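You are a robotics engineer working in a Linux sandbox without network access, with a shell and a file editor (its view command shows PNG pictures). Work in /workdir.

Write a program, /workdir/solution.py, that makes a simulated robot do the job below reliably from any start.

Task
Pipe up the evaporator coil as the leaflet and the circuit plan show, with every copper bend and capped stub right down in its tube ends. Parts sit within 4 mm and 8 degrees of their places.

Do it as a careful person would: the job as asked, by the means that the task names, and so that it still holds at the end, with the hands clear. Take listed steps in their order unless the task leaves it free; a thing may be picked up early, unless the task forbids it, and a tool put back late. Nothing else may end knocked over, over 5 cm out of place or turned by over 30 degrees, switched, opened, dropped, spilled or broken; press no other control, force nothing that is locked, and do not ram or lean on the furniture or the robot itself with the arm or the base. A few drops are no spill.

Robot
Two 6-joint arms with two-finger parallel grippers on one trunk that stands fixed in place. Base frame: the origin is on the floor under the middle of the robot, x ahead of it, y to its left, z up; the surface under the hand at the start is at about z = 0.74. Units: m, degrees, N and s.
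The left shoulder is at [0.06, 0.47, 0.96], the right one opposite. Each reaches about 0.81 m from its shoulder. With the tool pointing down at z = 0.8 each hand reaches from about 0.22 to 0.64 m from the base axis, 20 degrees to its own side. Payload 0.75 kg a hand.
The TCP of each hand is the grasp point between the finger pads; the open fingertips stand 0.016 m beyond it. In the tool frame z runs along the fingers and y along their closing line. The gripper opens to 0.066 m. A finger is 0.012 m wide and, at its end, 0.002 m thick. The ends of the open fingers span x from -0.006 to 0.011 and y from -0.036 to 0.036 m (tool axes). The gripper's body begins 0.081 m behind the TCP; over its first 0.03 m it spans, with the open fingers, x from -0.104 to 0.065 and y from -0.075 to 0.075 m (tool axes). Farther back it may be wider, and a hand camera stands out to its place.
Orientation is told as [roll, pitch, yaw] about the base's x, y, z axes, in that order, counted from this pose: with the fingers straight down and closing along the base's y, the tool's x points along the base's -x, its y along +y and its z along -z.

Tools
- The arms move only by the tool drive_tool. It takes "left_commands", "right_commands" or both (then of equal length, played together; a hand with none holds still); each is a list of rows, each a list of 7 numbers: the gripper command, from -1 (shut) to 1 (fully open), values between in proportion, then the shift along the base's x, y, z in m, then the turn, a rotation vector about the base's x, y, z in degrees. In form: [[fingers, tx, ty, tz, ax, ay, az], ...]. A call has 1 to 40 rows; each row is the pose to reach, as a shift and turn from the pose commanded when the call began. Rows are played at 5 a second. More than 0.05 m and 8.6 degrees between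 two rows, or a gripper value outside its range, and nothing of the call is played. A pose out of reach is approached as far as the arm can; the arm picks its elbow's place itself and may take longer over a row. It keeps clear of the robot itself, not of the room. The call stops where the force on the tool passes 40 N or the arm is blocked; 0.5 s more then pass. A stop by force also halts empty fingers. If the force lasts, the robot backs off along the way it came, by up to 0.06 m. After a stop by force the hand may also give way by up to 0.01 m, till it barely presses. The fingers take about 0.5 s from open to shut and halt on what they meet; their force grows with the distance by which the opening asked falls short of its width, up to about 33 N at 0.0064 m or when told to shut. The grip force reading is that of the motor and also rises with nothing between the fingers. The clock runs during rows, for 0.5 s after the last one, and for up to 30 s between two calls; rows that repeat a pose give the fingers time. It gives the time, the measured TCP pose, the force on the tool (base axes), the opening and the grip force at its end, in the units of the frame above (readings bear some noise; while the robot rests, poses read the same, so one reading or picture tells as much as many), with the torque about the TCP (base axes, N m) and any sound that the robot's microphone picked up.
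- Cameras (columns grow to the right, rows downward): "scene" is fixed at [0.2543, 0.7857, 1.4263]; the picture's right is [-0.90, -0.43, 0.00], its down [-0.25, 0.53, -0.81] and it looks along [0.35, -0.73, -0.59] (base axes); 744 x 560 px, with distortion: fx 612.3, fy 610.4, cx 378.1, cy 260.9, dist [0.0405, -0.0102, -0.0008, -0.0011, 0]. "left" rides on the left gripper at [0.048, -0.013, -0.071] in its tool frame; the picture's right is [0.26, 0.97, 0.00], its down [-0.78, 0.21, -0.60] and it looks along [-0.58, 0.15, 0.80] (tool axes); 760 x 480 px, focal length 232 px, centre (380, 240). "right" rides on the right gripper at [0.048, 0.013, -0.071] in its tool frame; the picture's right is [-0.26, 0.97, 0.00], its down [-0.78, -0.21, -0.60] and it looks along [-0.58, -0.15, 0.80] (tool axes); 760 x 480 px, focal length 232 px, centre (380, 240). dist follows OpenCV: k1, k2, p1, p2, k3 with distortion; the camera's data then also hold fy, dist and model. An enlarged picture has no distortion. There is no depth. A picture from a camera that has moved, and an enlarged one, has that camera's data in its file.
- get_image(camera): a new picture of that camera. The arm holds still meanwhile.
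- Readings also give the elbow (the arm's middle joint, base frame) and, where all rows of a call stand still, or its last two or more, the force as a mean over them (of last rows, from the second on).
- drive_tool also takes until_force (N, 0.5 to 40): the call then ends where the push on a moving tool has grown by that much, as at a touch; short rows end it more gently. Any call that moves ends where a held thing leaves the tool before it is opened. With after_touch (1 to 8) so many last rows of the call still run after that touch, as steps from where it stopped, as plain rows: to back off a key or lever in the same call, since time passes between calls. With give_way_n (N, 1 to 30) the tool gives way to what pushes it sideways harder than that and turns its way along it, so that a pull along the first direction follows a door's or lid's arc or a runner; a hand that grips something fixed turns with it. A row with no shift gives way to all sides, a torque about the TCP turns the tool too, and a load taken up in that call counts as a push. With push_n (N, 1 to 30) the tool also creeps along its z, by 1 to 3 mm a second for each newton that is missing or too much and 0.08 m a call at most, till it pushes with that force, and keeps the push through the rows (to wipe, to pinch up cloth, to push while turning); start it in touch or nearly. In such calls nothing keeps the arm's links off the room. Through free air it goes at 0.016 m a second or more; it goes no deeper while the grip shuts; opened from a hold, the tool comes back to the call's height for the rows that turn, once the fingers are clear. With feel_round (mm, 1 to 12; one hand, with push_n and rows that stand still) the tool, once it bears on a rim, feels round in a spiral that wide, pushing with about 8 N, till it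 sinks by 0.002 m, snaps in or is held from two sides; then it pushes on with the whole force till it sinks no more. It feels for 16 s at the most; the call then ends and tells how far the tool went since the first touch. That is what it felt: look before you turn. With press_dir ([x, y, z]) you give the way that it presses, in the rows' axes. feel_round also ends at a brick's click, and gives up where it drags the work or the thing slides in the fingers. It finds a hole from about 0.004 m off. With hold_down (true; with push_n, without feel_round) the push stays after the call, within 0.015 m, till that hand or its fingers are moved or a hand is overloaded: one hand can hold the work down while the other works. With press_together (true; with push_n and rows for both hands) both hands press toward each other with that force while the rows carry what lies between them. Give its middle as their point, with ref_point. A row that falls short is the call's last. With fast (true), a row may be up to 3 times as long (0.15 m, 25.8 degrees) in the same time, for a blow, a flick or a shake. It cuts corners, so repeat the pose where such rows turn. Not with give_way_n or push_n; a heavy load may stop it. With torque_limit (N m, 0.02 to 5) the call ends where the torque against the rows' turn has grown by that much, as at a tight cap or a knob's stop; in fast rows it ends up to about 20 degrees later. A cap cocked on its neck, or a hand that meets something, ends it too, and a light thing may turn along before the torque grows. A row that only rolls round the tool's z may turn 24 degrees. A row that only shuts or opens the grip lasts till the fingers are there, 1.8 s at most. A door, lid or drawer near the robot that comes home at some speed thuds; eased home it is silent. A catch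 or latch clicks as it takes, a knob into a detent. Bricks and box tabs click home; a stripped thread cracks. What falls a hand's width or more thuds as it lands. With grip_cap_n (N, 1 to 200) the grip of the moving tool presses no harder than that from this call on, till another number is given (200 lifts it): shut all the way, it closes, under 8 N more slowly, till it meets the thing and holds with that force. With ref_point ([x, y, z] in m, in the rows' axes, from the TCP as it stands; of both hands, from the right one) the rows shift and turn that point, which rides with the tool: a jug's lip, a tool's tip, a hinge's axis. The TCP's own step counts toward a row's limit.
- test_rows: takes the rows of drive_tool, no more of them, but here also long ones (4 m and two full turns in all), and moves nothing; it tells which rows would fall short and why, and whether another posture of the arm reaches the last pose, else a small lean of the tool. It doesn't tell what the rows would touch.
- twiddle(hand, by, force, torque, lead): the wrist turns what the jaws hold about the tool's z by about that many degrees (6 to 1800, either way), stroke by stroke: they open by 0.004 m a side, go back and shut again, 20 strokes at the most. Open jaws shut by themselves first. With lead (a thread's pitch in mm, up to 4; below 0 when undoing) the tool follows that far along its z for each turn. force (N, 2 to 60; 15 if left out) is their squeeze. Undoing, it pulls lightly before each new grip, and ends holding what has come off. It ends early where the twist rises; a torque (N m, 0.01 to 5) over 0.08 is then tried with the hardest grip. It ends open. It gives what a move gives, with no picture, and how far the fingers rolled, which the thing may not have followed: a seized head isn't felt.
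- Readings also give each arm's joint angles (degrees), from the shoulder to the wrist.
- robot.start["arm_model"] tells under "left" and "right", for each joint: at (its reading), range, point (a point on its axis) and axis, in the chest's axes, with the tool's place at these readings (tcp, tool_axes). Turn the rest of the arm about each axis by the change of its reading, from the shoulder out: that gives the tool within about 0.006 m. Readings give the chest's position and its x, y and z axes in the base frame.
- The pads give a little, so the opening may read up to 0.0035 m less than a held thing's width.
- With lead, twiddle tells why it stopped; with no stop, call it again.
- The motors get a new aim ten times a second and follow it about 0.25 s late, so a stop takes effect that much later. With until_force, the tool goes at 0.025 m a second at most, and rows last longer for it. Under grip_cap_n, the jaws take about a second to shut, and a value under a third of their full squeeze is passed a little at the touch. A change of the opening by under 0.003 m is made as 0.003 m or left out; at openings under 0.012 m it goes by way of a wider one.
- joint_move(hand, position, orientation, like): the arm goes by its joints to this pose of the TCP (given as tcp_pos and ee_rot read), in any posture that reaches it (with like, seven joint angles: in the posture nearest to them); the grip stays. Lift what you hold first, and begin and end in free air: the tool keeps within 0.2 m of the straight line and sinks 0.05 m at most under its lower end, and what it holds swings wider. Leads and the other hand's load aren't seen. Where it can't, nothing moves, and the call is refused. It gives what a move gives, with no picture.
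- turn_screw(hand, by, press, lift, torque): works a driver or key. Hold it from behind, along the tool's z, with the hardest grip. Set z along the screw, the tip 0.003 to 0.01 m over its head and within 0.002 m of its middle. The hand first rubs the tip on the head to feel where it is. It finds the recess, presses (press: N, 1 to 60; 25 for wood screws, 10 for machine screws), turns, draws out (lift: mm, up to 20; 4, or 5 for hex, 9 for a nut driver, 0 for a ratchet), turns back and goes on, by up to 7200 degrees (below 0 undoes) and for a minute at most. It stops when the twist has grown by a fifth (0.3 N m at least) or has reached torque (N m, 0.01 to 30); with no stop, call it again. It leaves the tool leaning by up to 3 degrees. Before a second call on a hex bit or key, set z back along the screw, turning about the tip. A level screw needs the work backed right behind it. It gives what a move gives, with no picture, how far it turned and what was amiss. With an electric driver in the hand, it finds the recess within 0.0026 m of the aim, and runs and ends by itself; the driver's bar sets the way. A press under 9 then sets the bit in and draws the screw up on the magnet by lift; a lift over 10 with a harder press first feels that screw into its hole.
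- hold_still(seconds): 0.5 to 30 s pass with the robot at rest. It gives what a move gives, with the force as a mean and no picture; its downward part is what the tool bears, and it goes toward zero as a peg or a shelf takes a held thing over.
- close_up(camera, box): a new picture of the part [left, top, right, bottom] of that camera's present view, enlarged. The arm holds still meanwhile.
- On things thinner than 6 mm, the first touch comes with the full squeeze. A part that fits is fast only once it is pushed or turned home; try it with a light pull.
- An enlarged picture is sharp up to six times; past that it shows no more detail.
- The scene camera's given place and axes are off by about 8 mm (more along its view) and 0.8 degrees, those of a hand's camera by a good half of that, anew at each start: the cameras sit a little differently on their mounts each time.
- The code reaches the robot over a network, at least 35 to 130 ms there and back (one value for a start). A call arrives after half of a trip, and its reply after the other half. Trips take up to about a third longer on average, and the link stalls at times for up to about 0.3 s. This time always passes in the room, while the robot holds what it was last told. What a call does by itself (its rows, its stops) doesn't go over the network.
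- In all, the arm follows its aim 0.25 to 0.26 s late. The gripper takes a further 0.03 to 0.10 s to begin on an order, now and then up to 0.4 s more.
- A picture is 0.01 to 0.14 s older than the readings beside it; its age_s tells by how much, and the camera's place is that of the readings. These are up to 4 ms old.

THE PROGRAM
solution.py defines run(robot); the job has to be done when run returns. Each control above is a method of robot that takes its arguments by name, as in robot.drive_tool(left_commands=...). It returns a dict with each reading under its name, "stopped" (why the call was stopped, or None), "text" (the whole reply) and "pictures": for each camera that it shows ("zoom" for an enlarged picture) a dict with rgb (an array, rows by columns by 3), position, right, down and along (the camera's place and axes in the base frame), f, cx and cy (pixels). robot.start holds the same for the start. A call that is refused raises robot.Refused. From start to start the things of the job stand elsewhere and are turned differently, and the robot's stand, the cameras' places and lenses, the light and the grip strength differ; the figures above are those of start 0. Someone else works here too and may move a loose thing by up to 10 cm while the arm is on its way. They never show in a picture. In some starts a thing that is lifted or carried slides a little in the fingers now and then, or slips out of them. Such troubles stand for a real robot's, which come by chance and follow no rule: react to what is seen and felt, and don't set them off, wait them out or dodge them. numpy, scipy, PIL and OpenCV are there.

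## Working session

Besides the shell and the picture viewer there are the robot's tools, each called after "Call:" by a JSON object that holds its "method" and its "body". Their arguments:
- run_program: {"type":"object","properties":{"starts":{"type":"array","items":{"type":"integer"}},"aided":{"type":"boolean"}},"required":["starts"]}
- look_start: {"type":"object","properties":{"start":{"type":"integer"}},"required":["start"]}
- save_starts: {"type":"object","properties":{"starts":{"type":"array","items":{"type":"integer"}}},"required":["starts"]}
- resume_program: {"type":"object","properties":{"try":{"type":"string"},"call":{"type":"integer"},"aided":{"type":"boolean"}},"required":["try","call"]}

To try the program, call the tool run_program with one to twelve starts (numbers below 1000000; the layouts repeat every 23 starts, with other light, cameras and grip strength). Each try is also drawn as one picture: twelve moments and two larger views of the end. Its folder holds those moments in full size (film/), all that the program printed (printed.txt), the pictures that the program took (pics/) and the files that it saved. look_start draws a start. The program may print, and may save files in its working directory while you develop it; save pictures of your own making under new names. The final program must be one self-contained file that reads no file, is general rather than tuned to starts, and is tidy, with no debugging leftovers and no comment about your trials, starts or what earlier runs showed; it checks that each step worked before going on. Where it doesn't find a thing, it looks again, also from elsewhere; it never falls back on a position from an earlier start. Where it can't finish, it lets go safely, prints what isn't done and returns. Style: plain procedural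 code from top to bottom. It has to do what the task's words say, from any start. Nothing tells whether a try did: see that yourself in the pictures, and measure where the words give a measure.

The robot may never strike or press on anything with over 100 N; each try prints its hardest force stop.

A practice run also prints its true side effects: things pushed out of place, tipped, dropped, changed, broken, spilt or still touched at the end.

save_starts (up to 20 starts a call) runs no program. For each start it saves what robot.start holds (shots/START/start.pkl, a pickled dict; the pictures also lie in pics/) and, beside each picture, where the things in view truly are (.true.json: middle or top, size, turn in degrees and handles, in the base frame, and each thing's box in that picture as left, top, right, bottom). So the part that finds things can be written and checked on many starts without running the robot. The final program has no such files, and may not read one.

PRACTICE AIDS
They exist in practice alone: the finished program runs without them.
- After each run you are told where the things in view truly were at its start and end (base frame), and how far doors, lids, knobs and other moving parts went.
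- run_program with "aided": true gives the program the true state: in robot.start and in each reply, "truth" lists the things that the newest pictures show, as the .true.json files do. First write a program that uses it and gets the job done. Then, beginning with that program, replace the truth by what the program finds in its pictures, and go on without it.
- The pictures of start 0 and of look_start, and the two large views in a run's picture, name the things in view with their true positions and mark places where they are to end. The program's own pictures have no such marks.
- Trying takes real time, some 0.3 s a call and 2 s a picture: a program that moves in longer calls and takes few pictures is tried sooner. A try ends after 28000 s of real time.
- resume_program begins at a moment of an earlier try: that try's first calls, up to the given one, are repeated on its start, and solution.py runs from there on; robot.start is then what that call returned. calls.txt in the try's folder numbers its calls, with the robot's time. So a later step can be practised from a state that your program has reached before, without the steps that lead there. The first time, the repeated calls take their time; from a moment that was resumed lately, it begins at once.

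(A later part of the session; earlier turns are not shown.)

```bash
cd /workdir && wc -l src/* dev/*.py && cat src/10_basics.py src/20_shapes.py
```

```text
    97 src/10_basics.py
    89 src/20_shapes.py
   214 src/30_vision.py
   204 src/40_arm.py
   191 src/50_plan.py
   238 src/60_look.py
    25 dev/a.py
     9 dev/b.py
    19 dev/base.py
     7 dev/build.py
    28 dev/c.py
  1035 dev/core.py
    22 dev/d.py
    61 dev/debug.py
    26 dev/e.py
     8 dev/e1.py
    33 dev/f.py
    21 dev/g.py
    27 dev/h.py
    19 dev/i.py
    38 dev/j.py
    57 dev/k.py
    32 dev/kin.py
    97 dev/mock.py
    11 dev/mont.py
    82 dev/plan0.py
    17 dev/plot.py
    18 dev/t1.py
   214 dev/vis.py
    28 dev/x1.py
    15 dev/x1a.py
    10 dev/x1b.py
    42 dev/x1c.py
    26 dev/x1d.py
    17 dev/x2.py
  3077 total
"""Pipes up the evaporator coil with the bends and stubs that stand beside it.

The cameras' pictures are matched against outlines of the coil and the parts.
That gives where everything is, and also how each arm differs from its readings.
Each part is picked, handed to the other arm if need be, measured in the fingers,
lowered into its tube ends and checked. Lengths are in m and angles in radians.
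"""
import cv2
import numpy as np
from scipy.spatial import cKDTree
from scipy.spatial.transform import Rotation

# ---------------------------------------------------------------- the job

# The circuit plan in the leaflet's order. Tube ends are (row, column), with
# row 2 at the yellow front edge and column 0 on the left.
PLAN = [
    ("short", [(0, 1), (0, 2)]), ("short", [(0, 5), (0, 6)]), ("short", [(2, 1), (2, 2)]),
    ("short", [(0, 4), (1, 4)]), ("short", [(0, 3), (1, 3)]), ("short", [(0, 0), (1, 0)]),
    ("short", [(1, 5), (2, 5)]), ("short", [(1, 7), (2, 7)]),
    ("long", [(1, 2), (2, 3)]), ("long", [(1, 6), (0, 7)]),
    ("blue", [(1, 1)]), ("blue", [(2, 6)]), ("red", [(2, 4)]), ("red", [(2, 0)]),
]
PITCH = 0.05                # between tube ends, and between the bends in a block
SPAN = {"short": PITCH, "long": PITCH * 2 ** 0.5}
TUBE = 0.00635              # radius of the copper tube
LEG = 0.025                 # straight length of a bend's legs
TABLE = 0.74
MOUTH = 0.865               # height of the tube ends' rims
DEPTH = 0.013               # how far a part goes into a tube end
GRID = np.array([[[(1 - r) * PITCH, (3.5 - c) * PITCH, 0] for c in range(8)] for r in range(3)])
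SIDE = {"left": 1, "right": -1}
OTHER = {"left": "right", "right": "left"}
UP = np.array([0.0, 0.0, 1.0])

rng = np.random.default_rng(0)
coil = {"kind": "coil", "T": None}
blocks, parts, arms, cameras = [], [], {}, {}


# ---------------------------------------------------------------- poses as 4 x 4 matrices

inv = np.linalg.inv


def norm(v):
    return np.linalg.norm(v, axis=-1)


def unit(v):
    return v / np.maximum(norm(v), 1e-12)[..., None]


def ramp(x, zero, one):
    return np.clip((x - zero) / (one - zero), 0, 1)


def turn(vector):
    return Rotation.from_rotvec(vector).as_matrix()


def pose(axes, place):
    T = np.zeros(np.broadcast_shapes(np.shape(axes)[:-2], np.shape(place)[:-1]) + (4, 4))
    T[..., :3, :3], T[..., :3, 3], T[..., 3, 3] = axes, place, 1
    return T


def shift(vector):
    return pose(np.eye(3), vector)


def level(place, yaw):
    return pose(turn(np.multiply.outer(yaw, UP)), place)


def apply(T, points):
    place = T[..., :3, 3] if np.ndim(points) == 1 else T[..., None, :3, 3]
    return points @ T[..., :3, :3].swapaxes(-1, -2) + place


def motion(step, pivot=np.zeros(3)):
    """A shift (step[:3]) and a turn (step[3:]) about the pivot."""
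    R = turn(step[..., 3:])
    return pose(R, pivot + step[..., :3] - R @ pivot)


def difference(A, B):
    """The shift and turn that lead from pose B to pose A."""
    R = A[..., :3, :3] @ B[..., :3, :3].swapaxes(-1, -2)
    return np.concatenate([A[..., :3, 3] - B[..., :3, 3], Rotation.from_matrix(R).as_rotvec()], -1)


def spread(place, angle):
    """Standard deviations of a pose, from m and degrees."""
    return np.r_[np.broadcast_to(place, 3), np.radians(np.broadcast_to(angle, 3))]


# ---------------------------------------------------------------- shapes of the things

def tube(centres, axes, radii, rims, colour):
    """A body made of a chain of circles; those numbered in rims are sharp edges."""
    first = unit(np.cross(axes, [0.36, 0.93, 0.05]))
    angle = np.linspace(0, 2 * np.pi, 20, endpoint=False)[:, None]
    out = first[:, None] * np.cos(angle) + np.cross(axes, first)[:, None] * np.sin(angle)
    rings = centres[:, None] + radii[:, None, None] * out
    return dict(centres=centres, axes=axes, radii=radii, rings=rings, colour=colour,
                edge=rings[rims].reshape(-1, 3),
                tangent=np.cross(axes[rims][:, None], out[rims]).reshape(-1, 3))


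def turned(profile, colour, place=np.zeros(3)):
    """An upright round body, from (height, radius) pairs."""
    heights, radii = np.array(profile).T
    return tube(place + np.outer(heights, UP), np.tile(UP, (len(radii), 1)), radii,
                np.arange(len(radii)), colour)


def bend(span):
    """A bend in the x-z plane, its origin midway between its feet."""
    angle = np.r_[0, 0, np.linspace(0, np.pi, 17), np.pi, np.pi]
    across, height = span / 2 * np.cos(angle), LEG + span / 2 * np.sin(angle)
    height[[0, 1, -2, -1]] = 0, LEG / 2, LEG / 2, 0
    return tube(np.c_[across, 0 * angle, height], np.c_[-np.sin(angle), 0 * angle, np.cos(angle)],
                np.full(len(angle), TUBE), [0, -1], "copper")


def stub(colour):
    return [turned([(0, TUBE), (0.013, TUBE), (0.027, TUBE)], "copper"),
            turned([(0.034, 0.009), (0.036, 0.0105), (0.058, 0.0105), (0.062, 0.0085)], colour)]


def slab(low, high, colour):
    corners = np.array([[low[0], low[1]], [high[0], low[1]], [high[0], high[1]], [low[0], high[1]]])
    rings = np.array([np.c_[corners, np.full(4, z)] for z in (low[2], high[2])])
    edge, tangent = [], []
    for a, b in zip(rings.reshape(-1, 3), np.roll(rings, 1, 1).reshape(-1, 3)):
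        n = int(norm(b - a) / 0.006)
        edge.append(a + np.outer((np.arange(n) + 0.5) / n, b - a))
        tangent.append(np.tile(unit(b - a), (n, 1)))
    return dict(rings=rings, colour=colour, edge=np.vstack(edge), tangent=np.vstack(tangent))


TUBE_END = [(-0.020, 0.0063), (-0.0165, 0.0063), (-0.013, 0.0074), (-0.003, 0.0074), (0, 0.009)]
COIL_BOX = ([-0.082, -0.21, TABLE - MOUTH], [0.082, 0.21, -0.02])
STAND_BOX = ([0.19, -0.5, TABLE - MOUTH], [0.5, 0.5, 0.3])
BLOCK_BOX = ([-0.052, -0.145, 0], [0.052, 0.145, 0.02])
BLOCK_SLOTS = shift([[0, (k - 2.5) * PITCH, 0.008] for k in range(6)])
SHAPES = {
    "short": [bend(SPAN["short"])], "long": [bend(SPAN["long"])], "red": stub("red"), "blue": stub("blue"),
    "block": [slab(*BLOCK_BOX, "wood")],
    "coil": [turned(TUBE_END, "copper", place) for place in GRID.reshape(-1, 3)]
            + [slab([-0.082, -0.21, -0.0201], [-0.070, 0.21, -0.02], "yellow")],
}


def feet(kind):
    return np.outer([0.5, -0.5], [SPAN[kind], 0, 0]) if kind in SPAN else np.zeros((1, 3))


def beads(kind):
    """Balls as thick as the tube that together fill a part."""
    if kind in SPAN:
        return SHAPES[kind][0]["centres"]
    cap = [[x, y, z] for x, y in ((0.004, 0), (-0.004, 0), (0, 0.004), (0, -0.004)) for z in (0.041, 0.056)]
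    return np.r_[np.outer([0.002, 0.012, 0.022, 0.032], UP), cap]


def seat(kind, ends):
    """The pose of a part that is right down in these tube ends."""
    places = apply(coil["T"], np.array([GRID[end] for end in ends]))
    across = places[0] - places[-1]
    return level(places.mean(0) - DEPTH * UP, np.arctan2(across[1], across[0]))


def things():
    """Everything whose place is known."""
    return [thing for thing in [coil] + blocks + parts if thing["T"] is not None]


def inside_box(points, T, box):
    """Signed distance of points from a box at the pose T."""
    local = apply(inv(T), points)
    beyond = np.maximum(box[0] - local, local - box[1])
    return norm(np.maximum(beyond, 0)) + np.minimum(beyond.max(-1), 0)
```

```bash
cd /workdir && cat src/30_vision.py src/40_arm.py
```

```text
# ---------------------------------------------------------------- pictures

def hues(image):
    """Red over green and green over blue, as logarithms, which shade leaves alone."""
    log = np.log(image + 8)
    return log[..., 0] - log[..., 1], log[..., 1] - log[..., 2]


def white_balance(picture):
    """Gains that give the blue-grey table top the same colour in every camera."""
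    image = cv2.blur(picture["rgb"].astype(np.float32), (5, 5))
    a, b = hues(image)
    table = (a < -0.03) & (b < -0.02) & (a > -0.35) & (b > -0.35) & (image[..., 1] > 70)
    gain = np.array([125, 142, 160]) / np.median(image[table], 0) if table.sum() > 2000 else np.ones(3)
    return (gain / gain.mean()).astype(np.float32)


def given_pose(picture):
    axes = np.array([picture["right"], picture["down"], picture["along"]]).T
    return pose(Rotation.from_matrix(axes).as_matrix(), picture["position"])


def view_of(picture, gain, T):
    """A picture seen from the pose T, with how much each pixel is like each colour."""
    rgb, f, cx, cy = picture["rgb"], picture["f"], picture["cx"], picture["cy"]
    if "dist" in picture:
        lens, ideal = (np.array([[f, 0, cx], [0, fy, cy], [0, 0, 1]]) for fy in (picture["fy"], f))
        rgb = cv2.undistort(rgb, lens, np.array(picture["dist"], float), None, ideal)
    image = cv2.GaussianBlur(rgb.astype(np.float32) * gain, (0, 0), 0.7)
    a, b = hues(cv2.GaussianBlur(image, (0, 0), 0.6))
    rust, light = a - 0.5 * b, image.max(2)
    red = ramp(a - 1.5 * b, 0.35, 0.5) * ramp(a, 0.45, 0.6) * ramp(light, 90, 120)
    copper = ramp(rust, 0.08, 0.18) * ramp(a + b, 0.15, 0.3) * ramp(light, 25, 45) * (1 - red)
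    like = dict(red=red, copper=copper, blue=ramp(-a - b, 0.5, 0.7),
                yellow=ramp(b - a, 0.2, 0.4) * ramp(light, 90, 130),
                wood=ramp(a + b, 0.3, 0.5) * ramp(rust, -0.2, -0.1) * ramp(rust, 0.22, 0.14) * ramp(light, 60, 90),
                finger=ramp(light, 80, 60) * ramp(a, -0.1, -0.03) * (1 - copper))
    return dict(T=T, f=f, centre=np.array([cx, cy]) - 0.5, image=image, like=like)


def project(view, points):
    local = apply(inv(view["T"]), points)
    return view["f"] * local[..., :2] / np.maximum(local[..., 2:], 1e-3) + view["centre"], local[..., 2]


def sample(image, pixels):
    flat = pixels.reshape(-1, 2)
    padded = np.r_[flat, np.zeros((1000 - len(flat) % 1000, 2))].astype(np.float32).reshape(-1, 1000, 2)
    values = cv2.remap(image, padded, None, cv2.INTER_LINEAR).reshape(-1, *image.shape[2:])
    return values[:len(flat)].reshape(pixels.shape[:-1] + image.shape[2:])


def paint(view, bodies):
    """A picture of the number (from 1) of the (thing, body) pair that each pixel should show."""
    labels = np.zeros(view["image"].shape[:2], np.uint8)
    pieces = []
    for number, (thing, body) in enumerate(bodies, 1):
        rings = apply(thing["T"], body["rings"])
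        pixels, depth = project(view, rings)
        if depth.min() < 0.01 or (pixels.max((0, 1)) < 0).any() or (pixels.min((0, 1)) > labels.shape[::-1]).any():
            continue
        far = norm((rings[1:] + rings[:-1]).mean(1) / 2 - view["T"][:3, 3]) + 10 * ("radii" not in body)
        corners = np.round(pixels * 16).astype(np.int32)
        pieces += [(far[k], number, corners[k:k + 2].reshape(-1, 2)) for k in range(len(far))]
    for _, number, corners in sorted(pieces, key=lambda piece: -piece[0]):
        cv2.fillConvexPoly(labels, cv2.convexHull(corners), number, 8, 4)
    return labels


def outline(body, T, eye):
    """Points and directions on a body's sharp edges and on its flanks as seen from the eye."""
    points, tangents = [body["edge"]], [body["tangent"]]
    if "radii" in body:
        length = norm(np.diff(body["centres"], axis=0))
        at = np.concatenate([k + (np.arange(n) + 0.5) / n for k, n in enumerate(np.round(length / 0.003))])
        k, share = at.astype(int), at[:, None] % 1
        centre, axis, radius = (x[k] * (1 - share) + x[k + 1] * share
                                for x in (body["centres"], body["axes"], body["radii"][:, None]))
        slope = (np.diff(body["radii"])[k] / length[k])[:, None]
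        sight = apply(inv(T), eye) - centre
        height = (sight * axis).sum(1, keepdims=True)
        sight -= height * axis
        cos = (radius + slope * height) / np.maximum(norm(sight)[:, None], 1e-6)
        seen = np.abs(cos[:, 0]) < 0.95
        for side in (1, -1):
            out = cos * unit(sight) + side * np.sqrt(np.clip(1 - cos ** 2, 0, 1)) * unit(np.cross(axis, sight))
            points.append((centre + radius * out)[seen])
            tangents.append((axis + slope * out)[seen])
    return apply(T, np.vstack(points)), np.vstack(tangents) @ T[:3, :3].T


def behind_coil(eye, points):
    eye, points = (apply(inv(coil["T"]), x) for x in (eye, points))
    crossing = (np.array(COIL_BOX)[:, None] - eye) / (points - eye + 1e-9)
    enter, leave = crossing.min(0).max(1), crossing.max(0).min(1)
    return (enter < leave) & (enter > 0) & (enter < 0.98)


def among(thing, group):
    return any(thing is member for member in group)


def contour(view, group):
    """Where the group's things should stand out in the picture against another colour."""
    bodies = [(thing, body) for thing in group + [t for t in things() if not among(t, group)]
              for body in SHAPES[thing["kind"]]]
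    labels = paint(view, bodies)
    colours = np.array([""] + [body["colour"] for _, body in bodies])
    points, tangents, own = [], [], []
    for number, (thing, body) in enumerate(bodies, 1):
        if among(thing, group):
            X, along = outline(body, thing["T"], view["T"][:3, 3])
            shown = X[:, 2] > thing.get("sunk_to", 0)
            points.append(X[shown]), tangents.append(along[shown]), own.append(np.full(shown.sum(), number))
    points, tangents, own = np.vstack(points), np.vstack(tangents), np.concatenate(own)
    pixels, depth = project(view, points)
    normal = unit(project(view, points + 1e-4 * tangents)[0] - pixels)[:, ::-1] * [1, -1]
    size = np.array(labels.shape[::-1])

    def label(offset):
        column, row = np.round(pixels + offset * normal).clip(0, size - 1).astype(int).T
        return labels[row, column]

    normal[label(2.5) == own] *= -1
    keep = ((depth > 0.02) & (pixels > 4).all(1) & (pixels < size - 5).all(1) & (label(-1.5) == own)
            & (colours[label(1.5)] != colours[own]) & (colours[label(3)] != colours[own])
            & ~behind_coil(view["T"][:3, 3], points))
    found = dict(points=points, pixels=pixels, normal=normal, depth=depth, colour=colours[own])
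    return {name: values[keep] for name, values in found.items()}


def edges(view, group, reach):
    """For the group's contour points, how many pixels away the picture's edge lies, within reach m."""
    found = contour(view, group)
    found["reach"] = np.clip(reach * view["f"] / found["depth"], 1.5, 25)
    widest = np.ceil(found["reach"].max(initial=2)) + 4
    offsets = np.arange(-widest, widest + 0.1, 0.5)
    lines = found["pixels"][:, None] + offsets[:, None] * found["normal"][:, None]
    profile, finger = sample(view["image"], lines), sample(view["like"]["finger"], lines)
    like = np.zeros_like(finger)
    for colour in set(found["colour"]):
        like[found["colour"] == colour] = sample(view["like"][colour], lines[found["colour"] == colour])
    slope, offsets = norm(profile[:, 2:] - profile[:, :-2])[:, 4:-4], offsets[5:-5]
    score = (slope ** 0.3 * (slope > 3) * np.clip(like[:, :-10] - like[:, 10:], 0, 1) * (1 - finger[:, 10:])
             * np.exp(-0.5 * (offsets / found["reach"][:, None]) ** 2))[:, 1:-1]
    score *= (slope[:, 1:-1] >= slope[:, :-2]) & (slope[:, 1:-1] > slope[:, 2:])
    best = score.argmax(1) + 1
    before, peak, after = (slope[np.arange(len(best)), best + k] for k in (-1, 0, 1))
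    found["offset"] = offsets[best] + 0.25 * (before - after) / np.minimum(before - 2 * peak + after, -1e-6) + 0.25
    matched = score.max(1) > 0.5
    hidden = finger[:, np.array([-6, 6]) + finger.shape[1] // 2].max(1) > 0.5
    return {name: values[matched] for name, values in found.items()}, int((matched | ~hidden).sum())


def sensitivity(view, found, pivot):
    """Pixels that each contour point moves along its normal, per shift and turn about the pivot."""
    local, normal = apply(inv(view["T"]), found["points"]), found["normal"]
    pull = np.c_[normal, -(normal * local[:, :2]).sum(1) / local[:, 2]] * view["f"] / local[:, 2:]
    pull = pull @ view["T"][:3, :3].T
    return np.c_[pull, np.cross(found["points"] - pivot, pull)]


def search(views, group, pivot, sigma):
    """The shift and turn, roughly, that lays the group best on its colours."""
    contours = []
    for view in views:
        found = contour(view, group)
        some = rng.permutation(len(found["points"]))[:250]
        contours.append({name: values[some] for name, values in found.items()})
    mean, cover = np.zeros(6), np.diag(sigma ** 2)
    for margin in np.linspace(0.005, 0.0025, 5):
        steps = np.r_[[mean], rng.multivariate_normal(mean, cover, 1000)]
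        score = -0.5 * ((steps / sigma) ** 2).sum(1)
        for view, found in zip(views, contours):
            pixels = project(view, apply(motion(steps, pivot), found["points"]))[0]
            out = found["normal"] * (margin * view["f"] / found["depth"])[:, None]
            for colour in set(found["colour"]):
                inner, outer = (sample(view["like"][colour], (pixels + side * out)[:, found["colour"] == colour])
                                for side in (-1, 1))
                score += (inner * (1 - outer)).sum(1)
        best = steps[np.argsort(-score)[:40]]
        mean, cover = best[:5].mean(0), 1.3 * np.cov(best.T) + 0.003 * np.diag(sigma ** 2)
    return best[0]


def match(views, group, pivot, sigma, rough=False, move_camera=False):
    """Moves the group (or else the camera) till its contour lies on the pictures' edges.

    Returns how many contour points agree in the end, what share of those in sight that is,
    and the information matrix of the result.
    """
    def move(step):
        for item in views if move_camera else group:
            item["T"] = (inv(motion(step, pivot)) if move_camera else motion(step, pivot)) @ item["T"]

    total, prior = np.zeros(6), np.diag(1 / sigma ** 2)
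    if rough:
        total = search(views, group, pivot, sigma)
        move(total)
    for reach in (0.003, 0.002, 0.001, 0.001):
        found, in_sight = zip(*(edges(view, group, reach) for view in views))
        rows = np.vstack([sensitivity(view, one, pivot) for view, one in zip(views, found)])
        offset, reach_px = (np.concatenate([one[name] for one in found]) for name in ("offset", "reach"))
        scale, step = np.maximum(0.8, reach_px / 3), np.zeros(6)
        for power in (1, 1, 2, 2, 2, 2):
            weighted = rows.T / (1 + ((offset - rows @ step) / scale) ** 2) ** power
            information = weighted @ rows + prior
            step = np.linalg.solve(information, weighted @ offset - prior @ total)
        move(step)
        total = total + step
    agree = int((np.abs(offset - rows @ step) < 1.5 * scale).sum())
    return dict(count=agree, share=agree / max(sum(in_sight), 1), information=information)


# ---------------------------------------------------------------- the arms

UPPER, KINK, FORE, HAND = np.hypot(0.3, 0.05955), np.arctan2(0.05955, 0.3), 0.3, 0.1997
TOOL_DOWN = np.diag([-1.0, 1.0, -1.0])
LOWEST = np.radians([-120, -70, 29, -125, 14, -165])
HIGHEST = np.radians([120, 66, 150, 125, 120, 165])
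WIDE, AJAR, SHUT = 0.066, 0.03, 0.0
# How far an arm may be from its readings: its base, its camera's mount,
# the zero of each joint, and how each joint yields per N m of load.
ERROR_SIGMA = np.r_[spread([0.03, 0.03, 0.004], [0.4, 0.4, 2]), spread(0.005, 0.5),
                    np.radians([0.7, 0.7, 0.7, 2.5, 2.5, 2.5, 0.01, 0.1, 0.1, 0.6, 0.6, 0.6])]


def shoulder(hand):
    return np.array([0.06, 0.47 * SIDE[hand], 0.96])


def about(axis, angle):
    return turn(np.multiply.outer(angle, np.eye(3)[axis]))


def forward(hand, q):
    """The tool's pose, the elbow's and wrist's places, and gravity's torque on each joint."""
    waist = about(2, q[..., 0])
    upper, fore = waist @ about(1, q[..., 1] + KINK), waist @ about(1, q[..., 1] + q[..., 2])
    rolled = fore @ about(2, q[..., 3])
    axes = rolled @ about(1, q[..., 4]) @ about(2, q[..., 5])
    elbow = shoulder(hand) + UPPER * upper[..., 2]
    wrist = elbow + FORE * fore[..., 2]
    on_wrist = axes[..., 2] - 0.05 * axes[..., 0]
    on_elbow = on_wrist + 3.3 * fore[..., 2]
    on_shoulder = on_elbow + 5 * upper[..., 2]
    hinges = np.stack([waist[..., 2], waist[..., 1], waist[..., 1], fore[..., 2], rolled[..., 1], axes[..., 2]], -2)
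    levers = np.stack([on_shoulder, on_shoulder, on_elbow, on_wrist, on_wrist, on_wrist], -2)
    return pose(axes, wrist + HAND * axes[..., 2]), elbow, wrist, -np.cross(hinges, levers)[..., 2]


def backward(hand, T):
    wrist = T[..., :3, 3] - HAND * T[..., :3, 2] - shoulder(hand)
    reach = norm(wrist)
    lean, heading = np.arccos(wrist[..., 2] / reach), np.arctan2(wrist[..., 1], wrist[..., 0])
    inner = np.arccos(np.clip((reach ** 2 + UPPER ** 2 - FORE ** 2) / (2 * reach * UPPER), -1, 1))
    outer = np.arccos(np.clip((reach ** 2 - UPPER ** 2 + FORE ** 2) / (2 * reach * FORE), -1, 1))
    W = (about(2, heading) @ about(1, lean + outer)).swapaxes(-1, -2) @ T[..., :3, :3]
    return np.stack([heading, lean - inner - KINK, inner + outer + KINK, np.arctan2(W[..., 1, 2], W[..., 0, 2]),
                     np.arccos(np.clip(W[..., 2, 2], -1, 1)), np.arctan2(W[..., 2, 1], -W[..., 2, 0])], -1)


def base(hand, errors=None):
    return motion((arms[hand]["errors"] if errors is None else errors)[:6], np.array([0.55, 0, 0.9]))


def modelled_tool(hand, q, errors):
    return base(hand, errors) @ forward(hand, q + errors[12:18] + errors[18:] * forward(hand, q)[3])[0]


def mount(hand, errors=None):
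    return arms[hand]["mount"] @ motion((arms[hand]["errors"] if errors is None else errors)[6:12])


def tool(hand, q=None):
    """Where the tool truly is at the joint readings q, or now."""
    arm = arms[hand]
    return arm["fix"] @ modelled_tool(hand, arm["q"] if q is None else q, arm["errors"])


def joints(hand, T):
    """The joint readings at which the tool truly is at T."""
    errors = arms[hand]["errors"]
    q = backward(hand, inv(arms[hand]["fix"] @ base(hand)) @ T)
    return q - errors[12:18] - errors[18:] * forward(hand, q)[3]


def calibrate(hand):
    """Fits the arm's errors to all the places from which its camera has seen the coil."""
    arm = arms[hand]
    q, seen, weight = (np.array(column) for column in zip(*arm["sightings"]))

    def misfit(errors):
        off = difference(modelled_tool(hand, q, errors) @ mount(hand, errors), seen)
        return np.einsum("nij,nj->ni", weight, off)

    for _ in range(3):
        off = misfit(arm["errors"])
        slopes = np.stack([(misfit(arm["errors"] + d) - off) / 1e-3 for d in 1e-3 * np.diag(ERROR_SIGMA)], -1)
        trust = 1 / np.sqrt(1 + (off ** 2).sum(1, keepdims=True) / 25)
        rows = np.r_[(slopes * trust[..., None]).reshape(-1, 24), np.eye(24)]
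        wanted = np.r_[(off * trust).ravel(), arm["errors"] / ERROR_SIGMA]
        arm["errors"] = arm["errors"] - ERROR_SIGMA * np.linalg.lstsq(rows, wanted, rcond=None)[0]


def read_pose(reply, hand):
    axes = Rotation.from_euler("xyz", reply[hand + "_ee_rot"], degrees=True).as_matrix() @ TOOL_DOWN
    return pose(axes, reply[hand + "_tcp_pos"])


def take_readings(reply):
    for hand, arm in arms.items():
        arm["q"], arm["opening"] = backward(hand, read_pose(reply, hand)), reply[hand + "_opening"]


def set_up(robot):
    for name, picture in robot.start["pictures"].items():
        cameras[name] = dict(gain=white_balance(picture), picture=picture, T=given_pose(picture))
    for hand in SIDE:
        T = read_pose(robot.start, hand)
        arms[hand] = dict(mount=inv(T) @ cameras[hand]["T"], errors=np.zeros(24), fix=np.eye(4), sightings=[],
                          way=np.zeros(6), trim=np.zeros((6, 2)), doubt=np.tile(TRIM_DOUBT, (6, 1, 1)),
                          asked=WIDE, holds=None)
    take_readings(robot.start)
    for hand, arm in arms.items():
        arm["command"] = forward(hand, arm["q"] - lag(hand, arm["q"], arm["way"]))[0]


# The joints sag under gravity and trail their command by their friction. Both are
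# allowed for in each row, and a small Kalman filter trims them after each move.
SAG = np.radians([0, 0.17, 0.18, 0.45, 0.35, 0])
FRICTION = np.radians([0.26, 0.1, 0.42, 0.12, 0.1, 0.12])
FRICTION_PER_LOAD = np.radians([0, 0.1, 0, 0, 0, 0])
SCATTER = np.radians([0.06, 0.08, 0.1, 0.2, 0.17, 0.2])
TRIM_DOUBT = np.diag(np.radians([0.3, 0.12]) ** 2)


def lag(hand, q, way):
    """Reading less command, for joints that last turned the given way (1 or -1)."""
    load, trim = forward(hand, q)[3], arms[hand]["trim"]
    return SAG * load + trim[:, 0] - way * (FRICTION + FRICTION_PER_LOAD * np.abs(load) + trim[:, 1])


def trim_lag(hand, travelled):
    arm = arms[hand]
    surprise = arm["q"] - backward(hand, arm["command"]) - lag(hand, arm["q"], arm["way"])
    arm["doubt"] = arm["doubt"] + TRIM_DOUBT * np.clip(travelled / 1.5, 0.02, 0.5)
    row = np.c_[np.ones(6), -arm["way"]]
    reach = np.einsum("jab,jb->ja", arm["doubt"], row)
    gain = reach / ((reach * row).sum(1) + SCATTER ** 2)[:, None]
    arm["trim"] = arm["trim"] + gain * surprise[:, None]
    arm["doubt"] = arm["doubt"] - gain[:, :, None] * reach[:, None]


def play(robot, hand, commands, **options):
    """Sends the commanded poses as rows; returns why the arm stopped early, or None."""
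    arm = arms[hand]
    for first in range(0, len(commands), 22):
        steps = difference(commands[first:first + 22], arm["command"])
        rows = np.c_[np.full(len(steps), arm["asked"] / 0.033 - 1), steps[:, :3], np.degrees(steps[:, 3:])]
        reply = robot.drive_tool(**{hand + "_commands": rows.tolist()}, **options)
        take_readings(reply)
        arm["command"] = commands[first:first + 22][-1]
        if reply["stopped"]:
            arm["command"] = forward(hand, arm["q"] - lag(hand, arm["q"], 0))[0]
            return reply["stopped"]
    return None


def follow(robot, hand, path, touching=False, **options):
    """Takes the joints along a path of readings, one row for each."""
    arm = arms[hand]
    start, ways = arm["q"], []
    for k in range(len(path)):
        ahead = path[min(k + 2, len(path) - 1)] - (path[k - 1] if k else start)
        arm["way"] = np.where(np.abs(ahead) > SCATTER, np.sign(ahead), arm["way"])
        ways.append(arm["way"])
    path, ways = np.vstack([start, path]), np.vstack([0.8 * ways[0], ways])
    commands = np.concatenate([[arm["command"]], forward(hand, path - lag(hand, path, ways))[0]])
    rows = []
    for a, b in zip(commands, commands[1:]):
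        step = difference(b, a)
        n = int(max(norm(step[:3]) / 0.045, norm(step[3:]) / np.radians(6.5))) + 1
        rows += [motion(step * (k + 1) / n, a[:3, 3]) @ a for k in range(n)]
    stopped = play(robot, hand, np.array(rows), **options)
    if not stopped and not touching:
        trim_lag(hand, norm(arm["q"] - start))
    return stopped


def line(start, goal, count):
    shares = np.linspace(0, 1, count + 1)[1:, None]
    step = difference(goal, start)
    return pose(turn(shares * step[3:]) @ start[:3, :3], start[:3, 3] + shares * step[:3])


def move(robot, hand, goal, stride=0.008, **options):
    """Moves the tool along a straight line, by about stride for each row."""
    step = difference(goal, tool(hand))
    count = int((norm(step[:3]) + 0.1 * norm(step[3:])) / stride) + 1
    return follow(robot, hand, joints(hand, line(tool(hand), goal, count)), **options)


def settle(robot, hand, goal, within=0.0008, point=np.zeros(3)):
    """Moves till a point of the tool is within that distance of where the goal puts it."""
    for _ in range(5):
        if norm(apply(tool(hand), point) - apply(goal, point)) < within:
            return True
        if move(robot, hand, goal):
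            return False
    return norm(apply(tool(hand), point) - apply(goal, point)) < 2 * within


def set_fingers(robot, hand, opening):
    arms[hand]["asked"] = opening
    play(robot, hand, np.array([arms[hand]["command"]] * 2))
```

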